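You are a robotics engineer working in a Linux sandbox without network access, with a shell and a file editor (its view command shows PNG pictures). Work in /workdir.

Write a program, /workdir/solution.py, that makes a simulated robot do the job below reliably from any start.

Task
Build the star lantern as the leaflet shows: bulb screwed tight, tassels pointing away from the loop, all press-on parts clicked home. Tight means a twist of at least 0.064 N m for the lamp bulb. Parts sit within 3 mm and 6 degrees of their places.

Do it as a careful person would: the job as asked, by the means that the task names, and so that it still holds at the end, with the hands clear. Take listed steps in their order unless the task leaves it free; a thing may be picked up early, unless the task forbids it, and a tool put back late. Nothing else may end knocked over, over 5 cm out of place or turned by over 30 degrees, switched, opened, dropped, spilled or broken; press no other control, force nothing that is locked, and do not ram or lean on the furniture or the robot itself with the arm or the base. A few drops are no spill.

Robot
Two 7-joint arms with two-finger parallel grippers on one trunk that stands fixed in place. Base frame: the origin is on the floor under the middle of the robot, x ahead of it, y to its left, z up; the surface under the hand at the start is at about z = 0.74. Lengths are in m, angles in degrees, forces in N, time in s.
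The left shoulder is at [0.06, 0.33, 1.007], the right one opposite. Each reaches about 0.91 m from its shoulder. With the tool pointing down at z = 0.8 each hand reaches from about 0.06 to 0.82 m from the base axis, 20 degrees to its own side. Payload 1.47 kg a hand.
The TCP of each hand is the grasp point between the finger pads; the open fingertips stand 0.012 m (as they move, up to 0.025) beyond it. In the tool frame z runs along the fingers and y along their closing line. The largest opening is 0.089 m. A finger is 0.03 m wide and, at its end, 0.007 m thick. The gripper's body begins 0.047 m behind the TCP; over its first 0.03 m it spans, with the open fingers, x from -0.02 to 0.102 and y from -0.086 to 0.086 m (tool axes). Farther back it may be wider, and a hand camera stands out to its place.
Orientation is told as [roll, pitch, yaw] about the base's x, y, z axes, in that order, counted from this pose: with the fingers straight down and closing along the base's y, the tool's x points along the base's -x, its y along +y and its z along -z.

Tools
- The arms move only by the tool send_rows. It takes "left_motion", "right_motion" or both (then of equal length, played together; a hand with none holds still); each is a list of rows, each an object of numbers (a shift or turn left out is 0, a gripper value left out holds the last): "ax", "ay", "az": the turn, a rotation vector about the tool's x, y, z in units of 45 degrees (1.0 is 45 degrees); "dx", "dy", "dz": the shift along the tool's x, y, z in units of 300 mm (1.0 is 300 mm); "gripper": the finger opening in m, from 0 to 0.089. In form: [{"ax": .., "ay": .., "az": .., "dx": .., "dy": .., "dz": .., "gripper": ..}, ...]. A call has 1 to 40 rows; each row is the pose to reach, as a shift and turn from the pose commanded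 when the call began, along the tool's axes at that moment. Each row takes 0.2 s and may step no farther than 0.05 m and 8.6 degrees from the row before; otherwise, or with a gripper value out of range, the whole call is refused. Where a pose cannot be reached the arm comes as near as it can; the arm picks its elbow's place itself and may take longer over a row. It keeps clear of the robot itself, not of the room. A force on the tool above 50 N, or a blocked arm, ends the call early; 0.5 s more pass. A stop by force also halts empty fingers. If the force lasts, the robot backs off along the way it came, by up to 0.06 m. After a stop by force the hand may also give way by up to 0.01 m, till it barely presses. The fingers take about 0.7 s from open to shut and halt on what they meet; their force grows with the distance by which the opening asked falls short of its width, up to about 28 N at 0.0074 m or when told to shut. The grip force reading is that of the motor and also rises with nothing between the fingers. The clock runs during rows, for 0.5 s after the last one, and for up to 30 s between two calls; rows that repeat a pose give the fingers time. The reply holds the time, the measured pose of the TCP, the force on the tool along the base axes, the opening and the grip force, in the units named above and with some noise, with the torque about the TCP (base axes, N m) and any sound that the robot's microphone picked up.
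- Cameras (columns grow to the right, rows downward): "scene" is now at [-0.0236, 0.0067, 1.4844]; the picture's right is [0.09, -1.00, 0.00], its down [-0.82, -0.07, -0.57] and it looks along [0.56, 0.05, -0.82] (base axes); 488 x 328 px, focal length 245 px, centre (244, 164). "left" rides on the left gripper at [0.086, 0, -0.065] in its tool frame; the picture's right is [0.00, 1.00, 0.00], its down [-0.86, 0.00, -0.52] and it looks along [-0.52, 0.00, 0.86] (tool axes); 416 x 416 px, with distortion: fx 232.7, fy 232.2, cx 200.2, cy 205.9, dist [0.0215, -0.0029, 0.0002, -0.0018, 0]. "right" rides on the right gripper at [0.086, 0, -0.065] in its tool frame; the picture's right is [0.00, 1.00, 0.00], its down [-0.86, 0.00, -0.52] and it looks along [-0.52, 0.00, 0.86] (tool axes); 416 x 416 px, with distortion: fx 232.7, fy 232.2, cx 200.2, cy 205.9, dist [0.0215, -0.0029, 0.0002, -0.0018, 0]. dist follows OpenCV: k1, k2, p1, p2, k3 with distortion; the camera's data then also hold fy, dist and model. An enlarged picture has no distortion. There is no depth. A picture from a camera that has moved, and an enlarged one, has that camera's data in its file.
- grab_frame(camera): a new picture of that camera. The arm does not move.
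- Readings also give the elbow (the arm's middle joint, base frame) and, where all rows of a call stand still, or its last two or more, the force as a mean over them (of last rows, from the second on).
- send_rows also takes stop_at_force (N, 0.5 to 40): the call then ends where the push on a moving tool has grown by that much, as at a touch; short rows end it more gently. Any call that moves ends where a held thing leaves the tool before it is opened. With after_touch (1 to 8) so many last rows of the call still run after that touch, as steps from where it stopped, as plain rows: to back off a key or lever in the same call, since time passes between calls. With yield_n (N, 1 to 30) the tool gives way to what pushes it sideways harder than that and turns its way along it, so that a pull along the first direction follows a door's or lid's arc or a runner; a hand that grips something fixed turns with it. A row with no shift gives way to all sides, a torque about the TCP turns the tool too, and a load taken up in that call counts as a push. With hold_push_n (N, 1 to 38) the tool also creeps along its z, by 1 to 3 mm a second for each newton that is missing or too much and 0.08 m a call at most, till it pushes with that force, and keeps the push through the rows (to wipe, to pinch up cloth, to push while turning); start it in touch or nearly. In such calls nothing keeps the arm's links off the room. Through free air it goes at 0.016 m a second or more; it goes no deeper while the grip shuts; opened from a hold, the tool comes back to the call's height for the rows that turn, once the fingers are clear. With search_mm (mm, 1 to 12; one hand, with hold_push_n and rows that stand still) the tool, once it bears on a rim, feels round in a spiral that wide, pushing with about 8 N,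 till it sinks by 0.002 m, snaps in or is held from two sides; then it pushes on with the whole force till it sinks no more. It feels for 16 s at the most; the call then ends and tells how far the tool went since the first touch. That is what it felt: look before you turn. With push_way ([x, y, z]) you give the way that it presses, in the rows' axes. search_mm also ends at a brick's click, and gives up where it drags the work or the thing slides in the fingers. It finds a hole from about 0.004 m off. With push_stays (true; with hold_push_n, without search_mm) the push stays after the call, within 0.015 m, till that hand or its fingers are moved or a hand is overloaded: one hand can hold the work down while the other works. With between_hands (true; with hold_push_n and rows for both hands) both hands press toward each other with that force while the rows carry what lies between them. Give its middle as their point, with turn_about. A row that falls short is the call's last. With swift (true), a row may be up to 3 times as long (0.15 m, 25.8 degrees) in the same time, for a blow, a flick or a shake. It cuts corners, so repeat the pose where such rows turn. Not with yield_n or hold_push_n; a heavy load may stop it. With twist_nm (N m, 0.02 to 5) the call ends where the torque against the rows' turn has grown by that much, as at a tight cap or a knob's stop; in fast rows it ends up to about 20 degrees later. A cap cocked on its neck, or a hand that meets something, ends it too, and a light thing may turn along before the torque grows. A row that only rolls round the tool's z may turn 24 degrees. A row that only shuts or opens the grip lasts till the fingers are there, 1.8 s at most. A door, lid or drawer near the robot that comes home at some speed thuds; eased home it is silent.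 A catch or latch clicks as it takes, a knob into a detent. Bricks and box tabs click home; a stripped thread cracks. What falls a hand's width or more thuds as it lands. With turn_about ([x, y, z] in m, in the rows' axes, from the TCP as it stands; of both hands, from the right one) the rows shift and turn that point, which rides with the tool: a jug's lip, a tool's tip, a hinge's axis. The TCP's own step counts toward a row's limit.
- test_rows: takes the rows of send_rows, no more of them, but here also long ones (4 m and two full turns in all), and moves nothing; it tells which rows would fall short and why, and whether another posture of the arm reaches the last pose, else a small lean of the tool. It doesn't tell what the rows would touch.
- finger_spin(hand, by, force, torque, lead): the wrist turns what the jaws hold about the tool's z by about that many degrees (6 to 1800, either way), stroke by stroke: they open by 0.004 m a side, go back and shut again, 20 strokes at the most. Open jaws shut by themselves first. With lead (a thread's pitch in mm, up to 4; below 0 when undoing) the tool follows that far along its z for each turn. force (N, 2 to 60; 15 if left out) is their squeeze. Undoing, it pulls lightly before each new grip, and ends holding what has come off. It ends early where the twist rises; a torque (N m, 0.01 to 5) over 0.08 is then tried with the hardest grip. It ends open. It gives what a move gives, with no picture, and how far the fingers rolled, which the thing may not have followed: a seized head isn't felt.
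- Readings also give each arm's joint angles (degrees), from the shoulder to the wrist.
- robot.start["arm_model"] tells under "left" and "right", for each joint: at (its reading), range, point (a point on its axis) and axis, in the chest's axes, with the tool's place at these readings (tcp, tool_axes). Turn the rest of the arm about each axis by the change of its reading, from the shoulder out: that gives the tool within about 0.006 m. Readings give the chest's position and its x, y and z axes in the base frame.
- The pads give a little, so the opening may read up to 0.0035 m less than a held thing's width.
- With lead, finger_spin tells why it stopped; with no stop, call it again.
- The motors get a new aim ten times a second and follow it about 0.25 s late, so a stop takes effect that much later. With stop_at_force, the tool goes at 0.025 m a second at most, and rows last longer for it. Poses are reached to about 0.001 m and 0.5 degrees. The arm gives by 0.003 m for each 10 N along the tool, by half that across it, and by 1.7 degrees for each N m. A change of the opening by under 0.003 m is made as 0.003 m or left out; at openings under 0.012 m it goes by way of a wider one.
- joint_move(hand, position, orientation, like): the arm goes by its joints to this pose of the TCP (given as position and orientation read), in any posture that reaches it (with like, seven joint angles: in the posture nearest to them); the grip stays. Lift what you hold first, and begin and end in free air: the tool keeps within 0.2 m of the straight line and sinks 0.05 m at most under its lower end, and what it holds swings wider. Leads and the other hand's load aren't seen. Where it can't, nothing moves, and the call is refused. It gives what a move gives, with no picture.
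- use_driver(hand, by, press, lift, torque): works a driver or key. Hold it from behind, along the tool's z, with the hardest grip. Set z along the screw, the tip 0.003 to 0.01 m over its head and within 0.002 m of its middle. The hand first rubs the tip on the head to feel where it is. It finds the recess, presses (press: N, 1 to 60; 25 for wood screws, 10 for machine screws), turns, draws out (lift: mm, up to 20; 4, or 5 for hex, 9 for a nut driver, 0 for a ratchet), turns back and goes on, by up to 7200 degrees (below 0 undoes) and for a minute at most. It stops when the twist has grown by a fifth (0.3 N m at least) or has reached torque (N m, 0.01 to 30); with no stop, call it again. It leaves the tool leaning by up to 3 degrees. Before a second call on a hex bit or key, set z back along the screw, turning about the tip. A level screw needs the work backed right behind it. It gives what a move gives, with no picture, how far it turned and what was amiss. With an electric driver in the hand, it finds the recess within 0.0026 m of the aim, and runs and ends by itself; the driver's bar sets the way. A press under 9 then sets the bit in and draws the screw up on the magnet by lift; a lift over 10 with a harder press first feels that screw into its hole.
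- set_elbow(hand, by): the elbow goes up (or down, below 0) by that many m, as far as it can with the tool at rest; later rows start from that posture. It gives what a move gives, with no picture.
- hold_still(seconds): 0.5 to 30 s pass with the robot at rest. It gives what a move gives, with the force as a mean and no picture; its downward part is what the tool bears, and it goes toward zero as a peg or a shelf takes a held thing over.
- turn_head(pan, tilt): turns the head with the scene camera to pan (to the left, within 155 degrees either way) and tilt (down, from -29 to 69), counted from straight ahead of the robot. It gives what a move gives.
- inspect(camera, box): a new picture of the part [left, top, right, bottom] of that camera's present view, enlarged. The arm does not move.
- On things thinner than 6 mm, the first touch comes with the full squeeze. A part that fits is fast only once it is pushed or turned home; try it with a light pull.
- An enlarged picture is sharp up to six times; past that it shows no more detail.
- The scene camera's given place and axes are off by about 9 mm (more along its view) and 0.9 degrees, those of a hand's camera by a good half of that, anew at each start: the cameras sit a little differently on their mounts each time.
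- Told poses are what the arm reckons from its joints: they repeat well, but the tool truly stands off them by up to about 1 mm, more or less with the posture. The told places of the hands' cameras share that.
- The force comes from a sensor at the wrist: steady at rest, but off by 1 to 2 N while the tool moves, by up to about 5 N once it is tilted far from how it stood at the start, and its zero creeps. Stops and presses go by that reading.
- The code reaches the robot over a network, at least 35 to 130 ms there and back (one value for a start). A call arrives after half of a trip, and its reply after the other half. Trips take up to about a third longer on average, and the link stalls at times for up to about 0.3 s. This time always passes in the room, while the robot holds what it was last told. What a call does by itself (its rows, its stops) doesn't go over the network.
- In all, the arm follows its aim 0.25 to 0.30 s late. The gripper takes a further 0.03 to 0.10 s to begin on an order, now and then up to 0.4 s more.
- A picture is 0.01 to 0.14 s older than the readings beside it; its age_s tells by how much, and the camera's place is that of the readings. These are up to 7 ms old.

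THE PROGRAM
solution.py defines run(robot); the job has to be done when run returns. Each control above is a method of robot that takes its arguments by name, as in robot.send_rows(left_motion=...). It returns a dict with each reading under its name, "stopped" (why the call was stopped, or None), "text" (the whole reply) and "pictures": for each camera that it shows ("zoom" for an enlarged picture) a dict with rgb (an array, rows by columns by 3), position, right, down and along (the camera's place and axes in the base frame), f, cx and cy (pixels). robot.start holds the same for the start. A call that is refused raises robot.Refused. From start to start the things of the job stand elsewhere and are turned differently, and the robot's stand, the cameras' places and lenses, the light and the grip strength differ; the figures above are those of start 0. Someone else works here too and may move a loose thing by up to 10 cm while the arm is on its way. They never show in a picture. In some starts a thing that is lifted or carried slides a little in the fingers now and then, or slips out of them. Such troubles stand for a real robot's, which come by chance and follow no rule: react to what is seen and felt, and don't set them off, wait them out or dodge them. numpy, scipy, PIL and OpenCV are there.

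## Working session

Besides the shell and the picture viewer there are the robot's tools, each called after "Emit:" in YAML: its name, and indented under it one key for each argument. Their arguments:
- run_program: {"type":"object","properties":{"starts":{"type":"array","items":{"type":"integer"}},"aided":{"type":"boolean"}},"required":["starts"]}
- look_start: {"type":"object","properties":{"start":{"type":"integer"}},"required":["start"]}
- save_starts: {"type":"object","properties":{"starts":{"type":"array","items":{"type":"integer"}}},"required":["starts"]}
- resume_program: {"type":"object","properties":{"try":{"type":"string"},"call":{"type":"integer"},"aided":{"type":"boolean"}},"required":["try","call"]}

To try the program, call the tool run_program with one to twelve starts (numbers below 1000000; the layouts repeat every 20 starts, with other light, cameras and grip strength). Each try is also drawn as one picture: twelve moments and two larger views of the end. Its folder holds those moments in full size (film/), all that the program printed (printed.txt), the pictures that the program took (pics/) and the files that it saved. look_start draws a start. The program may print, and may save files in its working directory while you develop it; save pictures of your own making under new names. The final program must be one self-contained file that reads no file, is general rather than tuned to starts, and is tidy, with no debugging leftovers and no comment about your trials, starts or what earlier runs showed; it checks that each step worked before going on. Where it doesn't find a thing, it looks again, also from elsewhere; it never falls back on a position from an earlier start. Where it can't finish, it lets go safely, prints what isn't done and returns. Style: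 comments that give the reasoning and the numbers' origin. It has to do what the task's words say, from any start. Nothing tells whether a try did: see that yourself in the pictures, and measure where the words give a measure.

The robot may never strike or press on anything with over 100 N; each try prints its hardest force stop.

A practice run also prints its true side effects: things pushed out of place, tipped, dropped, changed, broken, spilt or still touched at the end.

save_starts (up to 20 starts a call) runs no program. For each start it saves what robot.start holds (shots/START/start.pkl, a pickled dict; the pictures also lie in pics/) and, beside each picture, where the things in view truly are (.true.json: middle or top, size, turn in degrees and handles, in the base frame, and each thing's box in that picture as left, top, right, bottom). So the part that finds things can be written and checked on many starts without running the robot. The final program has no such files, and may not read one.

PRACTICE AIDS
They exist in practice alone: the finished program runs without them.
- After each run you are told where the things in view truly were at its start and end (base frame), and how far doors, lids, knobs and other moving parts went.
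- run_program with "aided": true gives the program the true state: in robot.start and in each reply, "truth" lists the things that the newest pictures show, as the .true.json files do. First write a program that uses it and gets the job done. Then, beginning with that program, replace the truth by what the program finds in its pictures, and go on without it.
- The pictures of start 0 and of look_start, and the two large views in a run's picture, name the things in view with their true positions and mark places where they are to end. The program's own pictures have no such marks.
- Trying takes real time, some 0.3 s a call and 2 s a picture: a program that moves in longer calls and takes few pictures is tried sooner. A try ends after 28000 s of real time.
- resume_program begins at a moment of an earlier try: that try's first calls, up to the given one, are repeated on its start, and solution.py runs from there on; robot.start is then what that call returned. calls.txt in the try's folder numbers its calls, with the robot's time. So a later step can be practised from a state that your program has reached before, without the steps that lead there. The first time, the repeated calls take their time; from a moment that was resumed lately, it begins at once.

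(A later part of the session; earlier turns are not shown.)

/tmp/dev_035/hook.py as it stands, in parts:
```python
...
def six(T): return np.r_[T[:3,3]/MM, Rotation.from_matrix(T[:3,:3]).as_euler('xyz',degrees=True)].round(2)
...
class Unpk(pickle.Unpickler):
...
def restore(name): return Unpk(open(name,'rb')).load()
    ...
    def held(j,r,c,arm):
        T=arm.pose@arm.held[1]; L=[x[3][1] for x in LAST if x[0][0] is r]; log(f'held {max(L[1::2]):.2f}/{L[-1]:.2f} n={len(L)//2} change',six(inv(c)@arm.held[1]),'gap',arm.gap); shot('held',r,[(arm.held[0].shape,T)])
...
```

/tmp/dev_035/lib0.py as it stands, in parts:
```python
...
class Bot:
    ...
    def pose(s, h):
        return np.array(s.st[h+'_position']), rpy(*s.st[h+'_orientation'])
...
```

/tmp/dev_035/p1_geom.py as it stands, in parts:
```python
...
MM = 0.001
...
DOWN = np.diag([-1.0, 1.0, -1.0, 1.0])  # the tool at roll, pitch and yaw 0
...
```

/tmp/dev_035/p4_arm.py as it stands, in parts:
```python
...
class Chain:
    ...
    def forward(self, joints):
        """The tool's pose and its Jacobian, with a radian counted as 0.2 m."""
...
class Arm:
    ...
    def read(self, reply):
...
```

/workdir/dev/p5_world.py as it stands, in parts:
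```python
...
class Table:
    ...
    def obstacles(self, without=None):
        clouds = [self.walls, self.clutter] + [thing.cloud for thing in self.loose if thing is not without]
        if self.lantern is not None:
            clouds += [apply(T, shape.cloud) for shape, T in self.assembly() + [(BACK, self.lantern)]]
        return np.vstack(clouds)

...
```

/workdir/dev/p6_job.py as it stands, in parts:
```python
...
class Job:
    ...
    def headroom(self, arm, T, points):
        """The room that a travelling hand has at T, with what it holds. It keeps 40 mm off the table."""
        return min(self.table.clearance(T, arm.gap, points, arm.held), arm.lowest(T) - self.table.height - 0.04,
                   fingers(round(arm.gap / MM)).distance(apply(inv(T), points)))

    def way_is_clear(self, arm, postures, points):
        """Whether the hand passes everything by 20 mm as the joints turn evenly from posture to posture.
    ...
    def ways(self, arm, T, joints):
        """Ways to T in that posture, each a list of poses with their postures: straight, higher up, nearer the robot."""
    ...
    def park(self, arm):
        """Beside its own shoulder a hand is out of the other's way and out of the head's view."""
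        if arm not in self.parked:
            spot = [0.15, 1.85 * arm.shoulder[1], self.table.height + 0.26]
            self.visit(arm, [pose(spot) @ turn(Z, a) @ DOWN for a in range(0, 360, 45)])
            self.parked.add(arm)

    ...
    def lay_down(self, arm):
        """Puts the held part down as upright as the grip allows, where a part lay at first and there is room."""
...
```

Emit:
run_program:
  starts: [9,3,0,4]
  aided: true

```text
start 9: the program ran to its end; ended at 1963 s after 686 calls; force stops 0; side effects: star rosette is still touched; picture: runs/036_start9/film.png
truly, at the start (base frame, m): lantern back middle [0.629, -0.05, 0.766], turned -90.0 degrees; star slat middle [0.626, 0.154, 0.757], turned -3.0 degrees; star slat middle [0.574, 0.203, 0.757], turned 0.0 degrees; star slat middle [0.587, 0.265, 0.757], turned 0.0 degrees; star slat middle [0.591, 0.302, 0.757], turned 0.0 degrees; star slat middle [0.591, 0.397, 0.748], turned -5.0 degrees; spacer bead middle [0.572, -0.266, 0.749], turned -84.0 degrees; rosette middle [0.729, -0.548, 0.748], turned -11.0 degrees; rosette middle [0.628, -0.576, 0.748], turned -85.0 degrees; rosette middle [0.514, -0.263, 0.748], turned 48.0 degrees; rosette middle [0.594, -0.366, 0.748], turned 138.0 degrees; rosette middle [0.789, -0.257, 0.748], turned 57.0 degrees; lamp bulb middle [0.442, -0.102, 0.754], turned 49.0 degrees; lamp shade middle [0.451, -0.358, 0.764], turned 31.0 degrees; centre star middle [0.788, -0.342, 0.747], turned -172.0 degrees; tassel middle [0.418, -0.212, 0.751], turned 132.0 degrees
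truly, at the end (base frame, m): lantern back middle [0.63, -0.05, 0.766], turned -90.0 degrees; star slat middle [0.631, -0.013, 0.753], turned -18.0 degrees; star slat middle [0.587, -0.074, 0.759], turned 126.0 degrees; star slat middle [0.657, -0.05, 0.765], turned 90.0 degrees; star slat middle [0.588, -0.027, 0.771], turned -126.0 degrees; star slat middle [0.631, -0.088, 0.777], turned -162.0 degrees; spacer bead middle [0.744, -0.051, 0.765], turned -106.0 degrees; rosette middle [0.657, -0.169, 0.777], turned 29.0 degrees; rosette middle [0.658, 0.068, 0.783], turned -61.0 degrees; rosette middle [0.81, -0.025, 0.837], turned 58.0 degrees; rosette middle [0.518, 0.023, 0.77], turned 150.0 degrees; rosette middle [0.744, -0.051, 0.789], turned 60.0 degrees; lamp bulb middle [0.619, -0.05, 0.774], turned 110.0 degrees; lamp shade middle [0.619, -0.05, 0.782], turned -89.0 degrees; centre star middle [0.788, -0.342, 0.747], turned -172.0 degrees; tassel middle [0.418, -0.212, 0.751], turned 132.0 degrees
bulb: the bulb slipped out of the fingers
slat 1: the slat slipped out of the fingers
bead: the bead slipped out of the fingers
slat 5: the slat has to be turned over first
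slat 5: the slat slipped out of the fingers
rosette 1: the rosette slipped out of the fingers
rosette 5: the rosette has to be turned over first
rosette 5: no clear way for the right arm
rosette 5: no clear way for the right arm
rosette 5: no clear way for the right arm
rosette 5: no clear way for the right arm
rosette 5: no clear way for the right arm
rosette 5: no clear way for the right arm
rosette 5: no clear way for the right arm
rosette 5: no clear way for the right arm
rosette 5: no clear way for the right arm
withdrawing: no clear way for the right arm
withdrawing: no clear way for the right arm
withdrawing: no clear way for the right arm
Not done: rosette 5, star, tassel 1, tassel 2

start 3: the program ran to its end; ended at 941 s after 402 calls; force stops 0; side effects: none; picture: runs/036_start3/film.png
truly, at the start (base frame, m): lantern back middle [0.479, -0.043, 0.766], turned -167.0 degrees; star slat middle [0.429, 0.177, 0.757], turned 0.0 degrees; star slat middle [0.436, 0.218, 0.757], turned 0.0 degrees; star slat middle [0.437, 0.265, 0.757], turned 0.0 degrees; star slat middle [0.391, 0.301, 0.757], turned 0.0 degrees; star slat middle [0.396, 0.375, 0.755], turned -15.0 degrees; spacer bead middle [0.286, -0.282, 0.749], turned 66.0 degrees; rosette middle [0.29, -0.446, 0.748], turned -170.0 degrees; rosette middle [0.454, -0.314, 0.748], turned -126.0 degrees; rosette middle [0.563, -0.518, 0.748], turned 90.0 degrees; rosette middle [0.506, -0.481, 0.748], turned 169.0 degrees; rosette middle [0.257, -0.127, 0.75], turned -99.0 degrees; lamp bulb middle [0.278, -0.346, 0.752], turned 154.0 degrees; lamp shade middle [0.408, -0.449, 0.764], turned -140.0 degrees; centre star middle [0.352, -0.539, 0.747], turned -62.0 degrees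; tassel middle [0.646, -0.37, 0.749], turned 28.0 degrees
truly, at the end (base frame, m): lantern back middle [0.477, -0.035, 0.766], turned -167.0 degrees; star slat middle [0.513, -0.027, 0.753], turned 85.0 degrees; star slat middle [0.445, 0.001, 0.759], turned 49.0 degrees; star slat middle [0.483, -0.062, 0.765], turned -167.0 degrees; star slat middle [0.49, 0.011, 0.771], turned -23.0 degrees; star slat middle [0.396, 0.375, 0.755], turned -15.0 degrees; spacer bead middle [0.407, -0.447, 0.747], turned 44.0 degrees; rosette middle [0.454, -0.314, 0.748], turned -126.0 degrees; rosette middle [0.563, -0.518, 0.748], turned 90.0 degrees; centre star middle [0.352, -0.539, 0.747], turned -62.0 degrees; tassel middle [0.646, -0.37, 0.749], turned 28.0 degrees; tassel middle [0.581, -0.289, 0.749], turned -175.0 degrees
bulb: the bulb slipped out of the fingers
bulb: the bulb has to be turned over first
slat 4: the slat slipped out of the fingers
bead: the bead slipped out of the fingers
bead: the bead has to be turned over first
bead: the fingers missed the bead
bead: the left arm was stopped on its way: None
bead: the bead has to be turned over first
bead: no clear way for the left arm
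bead: no clear way for the left arm
bead: no clear way for the left arm
bead: no clear way for the left arm
bead: no clear way for the left arm
withdrawing: no clear way for the left arm
withdrawing: no clear way for the left arm
withdrawing: no clear way for the left arm
Not done: bead, slat 5, rosette 1, rosette 2, rosette 3, rosette 4, rosette 5, star, tassel 1, tassel 2

start 0: the program ran to its end; ended at 4647 s after 1597 calls; force stops 0; side effects: none; picture: runs/036_start0/film.png
truly, at the start (base frame, m): lantern back middle [0.529, 0.1, 0.766], turned -90.0 degrees; star slat middle [0.49, 0.31, 0.757], turned 4.0 degrees; star slat middle [0.51, 0.364, 0.757], turned -1.0 degrees; star slat middle [0.487, 0.415, 0.757], turned 0.0 degrees; star slat middle [0.475, 0.458, 0.757], turned -5.0 degrees; star slat middle [0.449, 0.521, 0.757], turned -5.0 degrees; spacer bead middle [0.642, -0.13, 0.749], turned -30.0 degrees; rosette middle [0.338, 0.037, 0.75], turned -17.0 degrees; rosette middle [0.448, -0.099, 0.748], turned -77.0 degrees; rosette middle [0.594, -0.211, 0.748], turned -70.0 degrees; rosette middle [0.446, -0.164, 0.748], turned 123.0 degrees; rosette middle [0.534, -0.336, 0.748], turned 105.0 degrees; lamp bulb middle [0.364, -0.147, 0.752], turned 95.0 degrees; lamp shade middle [0.675, -0.239, 0.764], turned -62.0 degrees; centre star middle [0.462, -0.232, 0.747], turned 11.0 degrees; tassel middle [0.312, -0.089, 0.75], turned 170.0 degrees
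truly, at the end (base frame, m): lantern back middle [0.527, 0.1, 0.766], turned -90.0 degrees; star slat middle [0.528, 0.137, 0.753], turned -18.0 degrees; star slat middle [0.486, 0.077, 0.759], turned -54.0 degrees; star slat middle [0.555, 0.101, 0.765], turned -90.0 degrees; star slat middle [0.485, 0.123, 0.771], turned -125.0 degrees; star slat middle [0.528, 0.063, 0.777], turned 18.0 degrees; spacer bead middle [0.641, 0.101, 0.765], turned -37.0 degrees; rosette middle [0.641, 0.101, 0.789], turned 91.0 degrees; rosette middle [0.415, 0.173, 0.77], turned -90.0 degrees; rosette middle [0.554, 0.219, 0.783], turned 30.0 degrees; rosette middle [0.556, -0.019, 0.777], turned 150.0 degrees; rosette middle [0.416, 0.026, 0.789], turned 150.0 degrees; lamp bulb middle [0.516, 0.1, 0.774], turned -172.0 degrees; lamp shade middle [0.516, 0.1, 0.782], turned 150.0 degrees; centre star middle [0.517, 0.102, 0.812], turned -18.0 degrees; tassel middle [0.382, 0.057, 0.764], turned -97.0 degrees
slat 1: the slat slipped out of the fingers
slat 2: the slat slipped out of the fingers
bead: the bead slipped out of the fingers
bead: the fingers missed the bead
bead: the bead is not seen in its place
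rosette 5: the rosette slipped out of the fingers
star: the star slipped out of the fingers
tassel 1: the tassel slipped out of the fingers
tassel 2: the tassel does not lie as it seemed
tassel 2: the tassel does not lie as it seemed
tassel 2: the tassel does not lie as it seemed
tassel 2: the tassel does not lie as it seemed
tassel 2: the tassel does not lie as it seemed
tassel 2: the tassel does not lie as it seemed
tassel 2: the tassel does not lie as it seemed
tassel 2: the tassel slipped out of the fingers
tassel 2: the fingers missed the tassel
tassel 2: the tassel does not lie as it seemed
Not done: tassel 2

start 4: the program ran to its end; ended at 3490 s after 1358 calls; force stops 0; side effects: none; picture: runs/036_start4/film.png
truly, at the start (base frame, m): lantern back middle [0.482, -0.099, 0.766], turned -90.0 degrees; star slat middle [0.395, 0.105, 0.757], turned 6.0 degrees; star slat middle [0.498, 0.162, 0.757], turned 3.0 degrees; star slat middle [0.437, 0.215, 0.757], turned 0.0 degrees; star slat middle [0.429, 0.259, 0.757], turned 0.0 degrees; star slat middle [0.397, 0.319, 0.757], turned 1.0 degrees; spacer bead middle [0.278, -0.19, 0.751], turned 127.0 degrees; rosette middle [0.507, -0.46, 0.748], turned -142.0 degrees; rosette middle [0.529, -0.534, 0.748], turned 98.0 degrees; rosette middle [0.385, -0.495, 0.748], turned 17.0 degrees; rosette middle [0.624, -0.389, 0.748], turned 49.0 degrees; rosette middle [0.484, -0.365, 0.748], turned 55.0 degrees; lamp bulb middle [0.273, -0.396, 0.752], turned 178.0 degrees; lamp shade middle [0.635, -0.516, 0.764], turned -83.0 degrees; centre star middle [0.277, -0.619, 0.747], turned 109.0 degrees; tassel middle [0.434, -0.582, 0.749], turned 164.0 degrees
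truly, at the end (base frame, m): lantern back middle [0.483, -0.1, 0.766], turned -90.0 degrees; star slat middle [0.484, -0.064, 0.753], turned -18.0 degrees; star slat middle [0.441, -0.123, 0.759], turned -55.0 degrees; star slat middle [0.51, -0.1, 0.765], turned 90.0 degrees; star slat middle [0.441, -0.077, 0.771], turned -126.0 degrees; star slat middle [0.483, -0.137, 0.777], turned -162.0 degrees; spacer bead middle [0.596, -0.101, 0.765], turned -132.0 degrees; rosette middle [0.51, -0.219, 0.777], turned -121.0 degrees; rosette middle [0.37, -0.173, 0.789], turned 120.0 degrees; rosette middle [0.511, 0.019, 0.783], turned 30.0 degrees; rosette middle [0.371, -0.026, 0.77], turned 120.0 degrees; rosette middle [0.597, -0.101, 0.789], turned 120.0 degrees; lamp shade middle [0.472, -0.1, 0.782], turned 174.0 degrees; centre star middle [0.47, -0.101, 0.812], turned 126.0 degrees; tassel middle [0.434, -0.582, 0.749], turned 164.0 degrees; tassel middle [0.346, -0.116, 0.759], turned -98.0 degrees
shade: the shade slipped out of the fingers
slat 3: the slat slipped out of the fingers
slat 4: the slat slipped out of the fingers
bead: the bead slipped out of the fingers
star: the star slipped out of the fingers
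tassel 1: the tassel slipped out of the fingers
tassel 1: the tassel does not lie as it seemed
tassel 1: the tassel does not lie as it seemed
tassel 1: the tassel does not lie as it seemed
tassel 1: the tassel does not lie as it seemed
tassel 1: the tassel does not lie as it seemed
tassel 1: the tassel does not lie as it seemed
tassel 1: the tassel does not lie as it seemed
tassel 1: the tassel does not lie as it seemed
tassel 1: the tassel does not lie as it seemed
Not done: tassel 1, tassel 2
```

```bash
cd /workdir; python dev/sum.py 036_start9 036_start3 | grep -E '##|!!|lost|LANT|hunt' | awk '/##/{n=0} /no clear way/{n++; if(n>1) next} {print}' | cut -c1-400
```

```text
## 036_start9
 !!out of the left arm's reach visit G16
39 bulb: L(ln64,t26) INJECT drop [471. -88. 822.] !!the bulb slipped out of the fingers read
55 bulb: hunt(459 -84 754 -69 88 -167 0.87) R(ln-40,t49) hunt(458 -84 754 85 88 -13 0.84) R(ln56,t36) hunt(454 -119 755 -103 88 149 0.80) hunt(456 -118 755 -116 89 134 0.55) R(ln64,t31) h.91 v7.6 ok.80/.95z5.8 ok.89/.89z-0.1
170 slat 1: L(ln16,t16) INJECT drop [680. -31. 865.] !!the slat slipped out of the fingers read
185 slat 1: hunt(612 -1 750 1 -0 -23 0.92) R(ln-8,t8) h.87 v2.4 ok.79/.66
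270 bead: R(ln24,t24) INJECT drop [745. -50. 866.] !!the bead slipped out of the fingers read
284 bead: !!out of the right arm's reach visit hunt(744 -51 757 0 0 0 IN 0.84)
291 slat 5: LTURN(ln0,t0) !!the slat has to be turned over first take
303 slat 5: v1.6 laid[583 389 750 50 0 176 40] hunt(583 390 740 1 -0 -3 0.92) L(ln-8,t8) INJECT drop [663. 230. 846.] !!the slat slipped out of the fingers read
331 slat 5: hunt(668 203 758 83 1 124 0.30) hunt(636 253 752 8 -5 -53 0.84) L(ln-8,t8) h.86 ok.78/.75
362 rosette 1: R(ln-24,t23) INJECT drop [745. -51. 866.] !!the rosette slipped out of the fingers read
377 rosette 1: !!out of the right arm's reach visit hunt(809 -24 742 1 -1 -137 0.77) !!out of the right arm's reach visit !!out of the right arm's reach visit !!out of the right arm's reach visit hunt(744 -51 781 -0 -0 15 IN 0.00) hunt(0 0 0 0 0 0 0.00) hunt(0 0 0 0 0 0 0.00) hunt(0 0 0 0 0 0 0.00) hunt(0 0 0 0 0 0 0.00) hunt(0 0 0 0 0 0 0.00) hunt(0 0 0 0 0 0 0.00) hunt(0 0 15 180 0 0 0.00) hunt(
609 rosette 5: hunt(0 0 0 0 0 0 0.00) hunt(0 0 0 0 0 0 0.00) hunt(0 0 0 0 0 0 0.00) hunt(0 0 15 180 0 0 0.00) hunt(0 0 0 0 0 0 0.00) hunt(0 0 0 0 0 0 0.00) hunt(0 0 0 0 0 0 0.00) hunt(0 0 0 0 0 0 0.00) hunt(799 -20 739 2 -13 58 0.43) !!out of the right arm's reach visit !!out of the right arm's reach visit hunt(0 0 0 0 0 0 0.00) G1 RTURN(ln-21,t22) !!the rosette has to be turned over first take
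684 rosette 5: !!no clear way for the right arm travel
## 036_start3
45 bulb: R(ln64,t30) INJECT drop [470. -87. 870.] !!the bulb slipped out of the fingers read
58 bulb: hunt(552 -165 763 61 88 -161 0.76) hunt(552 -165 763 103 89 -118 0.58) RTURN(ln-5,t0) !!the bulb has to be turned over first take
81 bulb: v5.9 laid[293 -321 755 90 15 -22 10] hunt(292 -321 752 119 89 6 0.79) hunt(292 -320 752 89 88 -23 0.66) R(ln64,t29) h.94 v7.3 ok.78/.82z6.0 ok.85/.84z-0.5
232 slat 4: L(ln-8,t8) INJECT drop [508. 207. 866.] !!the slat slipped out of the fingers read
245 slat 4: hunt(462 221 753 1 -0 -179 0.79) hunt(462 221 754 0 0 -179 0.76) L(ln0,t0) h.87 v2.0 ok.66/.64
275 bead: R(ln-24,t24) INJECT drop [ 471. -170.  866.] !!the bead slipped out of the fingers read
290 bead: hunt(482 -195 747 60 -73 -157 0.65) hunt(481 -178 748 -67 -88 162 0.57) RTURN(ln-56,t33) !!the bead has to be turned over first take
313 bead: v3.8 laid[480 -178 749 -52 87 -136 31] hunt(480 -196 747 -81 -53 -7 0.66) hunt(478 -178 748 -86 -78 -179 0.61) RTURN(ln-56,t33) !!the fingers missed the bead take
342 bead: hunt(476 -191 754 92 -14 150 0.59) hunt(487 -184 748 -87 -1 66 0.39) G1 LTURN(ln57,t33) G1 lost:bead RTURN(ln0,t0) !!the left arm was stopped on its way: None swing
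361 bead: RTURN(ln0,t0) !!the bead has to be turned over first take
372 bead: v5.4 laid[403 -438 748 -90 -15 -136 15] hunt(413 -453 746 -95 78 39 0.73) hunt(413 -453 746 -84 78 51 0.54) L(ln-40,t49) !!no clear way for the left arm travel
```

```bash
cd /workdir && python dev/sum.py 036_start0 036_start4 | grep -E '##|!!|lost|LANT|hunt' | awk '/##/{n=0} /does not lie/{n++; if(n>2) next} {print}' | cut -c1-480
```

```text
## 036_start0
108 slat 1: L(ln0,t0) INJECT drop [574. 187. 860.] !!the slat slipped out of the fingers read
123 slat 1: hunt(524 196 750 0 0 169 0.84) L(ln0,t0) h.81 ok.56/.72
147 slat 2: L(ln0,t0) INJECT drop [535.  28. 861.] !!the slat slipped out of the fingers read
160 slat 2: hunt(462 68 750 3 -0 128 0.83) L(ln-8,t8) h.84 v2.5 ok.70/.79
220 bead: R(ln24,t24) INJECT drop [647.  12. 847.] !!the bead slipped out of the fingers read
234 bead: hunt(613 -46 748 -86 -1 -106 0.71) hunt(612 -46 748 -90 3 -106 0.74) R(ln-56,t34) !!the fingers missed the bead take
263 bead: hunt(638 -54 748 6 86 155 0.82) R(ln64,t22) h.89 v4.6 !!the bead is not seen in its place check
292 bead: hunt(641 101 757 -0 0 -0 IN 0.79) hunt(640 101 756 -0 0 -0 IN 0.88)
423 rosette 5: R(ln0,t1) INJECT drop [ 532. -247.  844.] *thud !!the rosette slipped out of the fingers read
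436 rosette 5: hunt(533 -247 740 -0 -0 -165 0.72) hunt(534 -247 741 0 0 -165 0.74) R(ln0,t0) h.78 v3.3 *snap b16 ok.90/.91z1.2
471 star: R(ln-8,t8) INJECT drop [ 509. -144.  851.] !!the star slipped out of the fingers read
484 star: hunt(570 -197 741 0 -0 -129 0.84) R(ln8,t8) h.83 v5.4 *snap b16 ok.94/.94z2.6
515 tassel 1: R(ln-8,t5) INJECT drop [365.  13. 867.] *thud !!the tassel slipped out of the fingers read
528 tassel 1: hunt(372 2 748 1 0 121 0.74) hunt(371 3 748 -0 0 121 0.72) R(ln-8,t8) h.81 v2.2 b16 ok.85/.83z-0.1 v3.3 *snap b42
579 tassel 2: R(ln48,t48) hunt(373 2 748 -3 1 121 0.75) hunt(372 2 748 -0 0 121 0.73) R(ln48,t48) hunt(372 2 748 1 -0 121 0.75) hunt(371 2 748 -0 0 121 0.73) R(ln48,t48) hunt(372 2 748 3 0 121 0.78) hunt(373 2 748 -1 0 121 0.73) R(ln48,t48) hunt(372 2 748 3 0 121 0.75) hunt(372 2 748 -0 0 121 0.74) R(ln48,t48) !!the tassel does not lie as it seemed approach
677 tassel 2: hunt(372 2 748 1 1 121 0.79) hunt(373 2 748 -0 0 121 0.62) R(ln56,t56) hunt(372 2 748 3 0 121 0.75) hunt(373 2 748 -0 0 121 0.74) R(ln48,t48) hunt(372 2 748 -0 1 121 0.75) hunt(372 2 748 0 0 121 0.69) R(ln48,t48) hunt(373 2 748 -2 0 121 0.73) hunt(372 2 747 -0 0 121 0.67) R(ln48,t48) hunt(372 2 748 2 1 121 0.77) hunt(372 2 748 -0 0 121 0.70) R(ln48,t48) !!the tassel does not lie as it seemed approach
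1367 tassel 2: hunt(372 2 748 2 0 121 0.75) hunt(372 2 748 0 0 121 0.71) R(ln48,t48) hunt(372 2 748 3 -0 121 0.77) hunt(372 2 748 -0 0 121 0.75) R(ln48,t48) hunt(373 2 748 -3 1 121 0.74) hunt(372 2 748 -1 0 121 0.71) R(ln48,t48) hunt(373 3 748 -3 1 121 0.73) hunt(372 2 748 -1 0 121 0.75) R(ln48,t48) hunt(372 2 748 3 -0 121 0.76) hunt(373 2 748 0 0 126 0.47) G1 R(ln48,t48) INJECT drop [394.  57. 865.] !!the tassel slipped out of the fingers read
1489 tassel 2: hunt(412 53 767 -42 11 161 0.68) hunt(411 52 766 -30 9 164 0.51) LTURN(ln-17,t11) !!the fingers missed the tassel take
## 036_start4
73 shade: R(ln64,t30) INJECT drop [ 610. -395.  822.] !!the shade slipped out of the fingers read
86 shade: hunt(441 -444 784 140 43 -97 0.46) hunt(416 -412 762 -89 -1 -162 0.57) R(ln64,t25) h.86 v2.9 b16 ok.90/.90z-1.2 v6.3 *snap b42
171 slat 3: L(ln-8,t9) INJECT drop [518.   5. 861.] !!the slat slipped out of the fingers read
186 slat 3: hunt(540 -74 755 -0 4 68 0.79) hunt(540 -74 756 0 4 68 0.81) R(ln0,t4) h.88 v2.4 ok.71/.68
218 slat 4: L(ln-8,t9) INJECT drop [ 409. -121.  863.] !!the slat slipped out of the fingers read
233 slat 4: hunt(421 -60 761 1 5 53 0.83) R(ln0,t5) h.84 v18.3 h.84 ok.76/.72
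264 bead: R(ln-16,t16) INJECT drop [ 598. -104.  865.] *thud !!the bead slipped out of the fingers read
276 bead: hunt(597 -101 756 -0 0 -0 IN 0.87)
419 star: R(ln-8,t8) INJECT drop [ 485. -106.  862.] !!the star slipped out of the fingers read
432 star: hunt(481 -109 810 12 -20 78 0.83) R(ln-16,t7) h.86 *snap v4.2 ok.96/.97z2.3
457 tassel 1: R(ln16,t16) INJECT drop [ 367. -127.  865.] !!the tassel slipped out of the fingers read
470 tassel 1: hunt(378 -123 756 4 1 172 0.80) L(ln56,t57) hunt(378 -122 756 -0 0 172 0.83) L(ln56,t56) hunt(378 -122 756 -1 0 172 0.82) L(ln56,t56) hunt(378 -122 756 -1 0 172 0.82) L(ln56,t56) hunt(378 -122 756 -0 0 172 0.82) L(ln56,t56) !!the tassel does not lie as it seemed approach
554 tassel 1: hunt(378 -122 768 -178 7 170 0.71) hunt(378 -122 756 -0 0 172 0.59) L(ln56,t56) hunt(378 -122 756 -1 0 172 0.81) L(ln56,t56) hunt(378 -122 756 -1 0 172 0.83) L(ln56,t56) hunt(378 -123 756 4 1 172 0.79) hunt(378 -122 756 -0 0 172 0.71) L(ln56,t56) hunt(378 -122 756 -1 0 172 0.81) L(ln56,t56) !!the tassel does not lie as it seemed approach
```

```bash
cd /workdir && cat > dev/t9.py <<'EOF'
exec(open('/workdir/dev/off.py').read())
for r,name in (('036_start9','right'),('036_start3','left')):
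    job=restore(sorted(glob.glob(f'/workdir/runs/{r}/job*.pkl'))[-1]); arm=getattr(job,name); pts=job.table.obstacles()
    print(r,six(arm.pose@DOWN).round(),arm.joints,'held',arm.held and arm.held[0].name,'gap',arm.gap,'room',job.headroom(arm,arm.pose,pts)/MM, 'lim',arm.chain.limits.round().tolist() if name=='left' else '')
    print(' other',six((job.left if name=='right' else job.right).pose@DOWN).round(),[a.name for a in job.parked])
    def travel(a,T,q):
        print(' to',six(T@DOWN).round(),q.round(),'room',job.headroom(a,T,pts)/MM)
        for way in job.ways(a,T,q):
            P=[a.joints]+[x for _,x in way]; rooms=[];dev=[];sink=[]
            for s,e in itertools.pairwise(P):
                path=[a.chain.forward(j)[0] for j in np.linspace(s,e,int(np.abs(e-s).max()/3)+3)]; pl=np.array([U[:3,3] for U in path])
                dev.append(norm(pl-np.linspace(pl[0],pl[-1],len(pl)),axis=1).max()); sink.append(pl[[0,-1],2].min()-pl[:,2].min())
                rooms.append(min(job.headroom(a,U,pts) for U in path))
            if len(way) in(1,3) or job.way_is_clear(a,P,pts): print('   ',len(way),'dev',round(max(dev)/MM),'sink',round(max(sink)/MM),'rooms',(np.array(rooms)/MM).round(),job.way_is_clear(a,P,pts))
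        raise SystemError
    job.travel=travel
    try: job.lay_down(arm) if arm.held else job.park(arm)
    except SystemError: pass
EOF
python dev/t9.py; grep -B3 -A2 -n "^36[01] " runs/036_start3/calls.log | cut -c1-200; tail -4 runs/036_start3/calls.log | cut -c1-160; grep -c refused runs/036_start3/log.txt runs/036_start9/log.txt
```

```text
036_start9 [790. -29. 861.  -1. -22.  13.] [   0.7   75.5   67.7   45.2  -76.    66.7 -148. ] held rosette gap 0.0287 room 3.3898366130077386 lim 
 other [ 151.  611. 1000.   -0.    0.  -45.] ['left']
 to [ 626. -559.  842.    0.  -21.  -86.] [-17.  30.   0. 100. -28.  45. -92.] room 30.804864314614523
    1 dev 102 sink 19 rooms [3.] False
    3 dev 17 sink 0 rooms [ 3. 10. 10.] False
    3 dev 104 sink 14 rooms [ 3.  6. 31.] False
    3 dev 32 sink 0 rooms [ 3. 32. 31.] False
    3 dev 68 sink 46 rooms [ 3. 32. 31.] False
    3 dev 62 sink 33 rooms [ 3. 47. 31.] False
    3 dev 20 sink 8 rooms [-3. 37. 31.] False
    1 dev 102 sink 19 rooms [3.] False
    3 dev 17 sink 0 rooms [ 3. 10. 10.] False
036_start3 [ 398. -435.  859.    6.   48.  139.] [ 83.1  63.9 -26.7  63.4   0.8  11.3  36.5] held None gap 0.024 room 18.971473145861523 lim [[-175.0, 175.0], [-116.0, 118.0], [-175.0, 175.0], [-3.0, 181.0], [-175.0, 175.0], [-95.0, 178.0], [-175.0, 175.0]]
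 other [ 150. -610. 1000.    0.    0. -135.] ['right']
 to [ 150.  610. 1000.    0.    0. -135.] [-72. -36.   0. 144.  -0.  73. -27.] room 122.20835599633418
    1 dev 523 sink 0 rooms [-21.] False
    3 dev 95 sink 0 rooms [-23. -23. 122.] False
    3 dev 519 sink 0 rooms [ 16. -10. 122.] False
    3 dev 514 sink 0 rooms [ 16.  -6. 122.] False
    3 dev 457 sink 0 rooms [ 14.  20. 122.] False
    3 dev 431 sink 0 rooms [ 14.  84. 122.] False
    3 dev 393 sink 0 rooms [ 14. 107. 122.] False
    3 dev 179 sink 0 rooms [-30. 160. 122.] False
255-357 830.7 joint_move right [ 149.6 -610.3  999.5] [-0.2, 0.0, -135.2] F[-0.5, 0.1, -0.5] T[-0.03, -0.05, 0.02] gap 0.0884   ''  
256-358 833.3 joint_move left [501.3 487.  952.7] [-9.8, -30.0, 107.4] F[-0.5, 1.1, 1.0] T[-0.19, -0.07, -0.06] gap 0.024   ''  
257-359 834.9 joint_move left [ 476.1 -137.1  881.5] [0.4, -32.9, -19.0] F[-0.8, -0.5, -0.5] T[0.04, -0.1, 0.05] gap 0.024   ''  
258:361 846.0 joint_move left [499.  487.2 954. ] [-10.0, -29.1, 107.9] F[-0.8, 1.3, 1.0] T[-0.21, -0.08, -0.08] gap 0.024   ''  
259-362 855.4 joint_move left [ 148.   609.8 1000.4] [0.2, 0.3, -134.9] F[-0.1, 0.0, 0.1] T[0.02, 0.01, 0.0] gap 0.024   ''  
260-363 856.6 send_rows right [ 150.  -610.8  999.7] [-0.2, 0.0, -135.1] F[-0.4, 0.0, -0.6] T[-0.02, -0.04, 0.02] gap 0.0296   ''  
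396 928.3 joint_move left [ 433.  -400.2  881.8] [5.1, 48.9, 139.4] F[-0.2, -1.1, 0.4] T[0.14, 0.04, 0.09] gap 0.024   ''  
398 929.9 send_rows left [ 398.  -435.5  871.1] [5.6, 48.5, 139.4] F[0.3, -1.2, 0.1] T[0.12, 0.06, 0.06] gap 0.024   ''  
399 931.4 send_rows left [ 397.9 -435.6  803.6] [5.6, 48.6, 139.4] F[0.3, -1.1, -0.2] T[0.09, 0.04, 0.06] gap 0.024   ''  
401 932.9 send_rows left [ 398.3 -435.   859.3] [5.6, 48.5, 139.4] F[0.4, -1.0, 0.1] T[0.1, 0.07, 0.05] gap 0.024   ''  
runs/036_start3/log.txt:0
runs/036_start9/log.txt:0
```

```bash
cd /workdir && grep -E "^\[2(4|5|6|7)[0-9] " runs/036_start0/log.txt | cut -c1-200 | head -14; awk '$1>=256 && $1<=263' runs/036_start0/calls.log | cut -c1-140;  awk '$1>=338 && $1<=342' runs/036_start3/calls.log | cut -c1-140; grep -h " plan " runs/034_*/log.txt | sed 's/.*plan \([a-z]*\).*cost \([0-9.]*\).*/\1 \2/' | sort -k1,1 -k2n | awk '{a[$1]=a[$1]" "$2} END{for(k in a) print k,a[k]}'
```

```text
[245 494s] hunt bead [643.  13. 825.] 3 views -> [ 613.  -46.  748.  -86.   -1. -106.]  best 0.71 cpu 5.4
[253 512s] hunt bead [622. -49. 749.] 3 views -> [ 612.  -46.  748.  -90.    3. -106.]  best 0.74 cpu 3.3
[253 512s] plan bead right  cost 6.2 at [ 612.  -46.  748.  -90.    3. -106.] grip [  -0.  -26.   -3. -180.  -56.  -90.] tilt 34 cpu 0.4
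[261 527s]   lower True short by [ 0.17 -0.16 -0.19] F [-1.6  0.   0.3]
[263 529s] TROUBLE the fingers missed the bead take 0.94 0.94 0.88
[263 529s] ===== bead real 546
[271 542s] hunt bead [620. -48. 748.] 3 views -> [638. -54. 748.   6.  86. 155.]  best 0.82 cpu 3.9
[271 542s] plan bead right  cost 4.0 at [638. -54. 748.   6.  86. 155.] grip [-23.   0.  21.   0.  64. 180.] tilt 22 cpu 0.6
[279 558s]   lower True short by [ 0.55 -0.    0.54] F [-0.8  0.3  0.2]
257 521.9 send_rows right [605.7 -46.2 874.8] [3.2, -35.2, -18.5] F[-1.6, -0.1, 0.2] T[0.01, -0.18, 0.0] gap 0.026   ''  
258 523.3 send_rows right [605.5 -45.3 807.9] [3.3, -35.3, -18.4] F[-1.8, 0.1, 0.3] T[-0.01, -0.2, 0.0] gap 0.026   ''  
260 524.3 send_rows right [607.2 -45.5 791.5] [3.1, -34.8, -18.4] F[-1.6, -0.3, 0.1] T[0.02, -0.2, 0.03] gap 0.026   ''  
261 527.1 send_rows right [607.4 -45.8 773.6] [3.1, -34.8, -18.3] F[-1.6, 0.0, 0.3] T[-0.01, -0.18, -0.01] gap 0.026 4  ''  
262 528.1 send_rows right [607.2 -45.3 773.9] [3.1, -34.8, -17.8] F[-2.1, 0.1, 1.0] T[-0.01, -0.16, -0.01] gap 0.0   ''  
263 529.1 send_rows right [607.3 -45.3 773.8] [3.1, -34.8, -17.8] F[-1.6, -0.2, 0.1] T[0.02, -0.19, 0.01] gap 0.026   ''  
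339 748.4 send_rows right [ 479.1 -201.5  792.9] [0.2, 30.2, -88.3] F[0.0, 0.3, 0.2] T[-0.06, -0.01, 0.02] gap 0.026   ''  
340 751.2 send_rows right [ 478.7 -201.1  774.6] [0.0, 30.3, -88.5] F[-0.4, 0.4, 0.2] T[-0.08, -0.04, 0.0] gap 0.026 4  ''  
341 752.5 send_rows right [ 478.7 -201.1  775. ] [0.1, 30.3, -88.5] F[-0.7, -0.2, 1.2] T[-0.05, -0.04, 0.0] gap 0.0   ''  
342 753.5 send_rows right [ 478.6 -201.   774.9] [0.0, 30.3, -88.5] F[-0.8, 0.2, 0.6] T[-0.08, -0.08, -0.04] gap 0.026   ''  
star  0.3 0.3 1.0 1.1
slat  0.4 0.6 0.6 0.7 0.7 0.7 0.7 0.8 0.8 0.9 0.9 1.0 1.0 1.1 1.4 1.4 1.6 2.0 2.5 2.5 4.0 5.1 5.3
tassel  1.2 1.7 2.1 2.8 2.8 3.1 3.2 4.1 4.4
bulb  5.5 5.9 5.9 6.7
bead  0.9 1.8 2.3 3.2
rosette  0.4 0.5 0.5 0.5 0.5 0.6 0.6 0.6 0.7 0.8 0.9 1.1 1.3 1.4 1.4 1.6 2.1 2.1 2.2 2.3 2.6
shade  4.6 4.6 6.4 8.5
```

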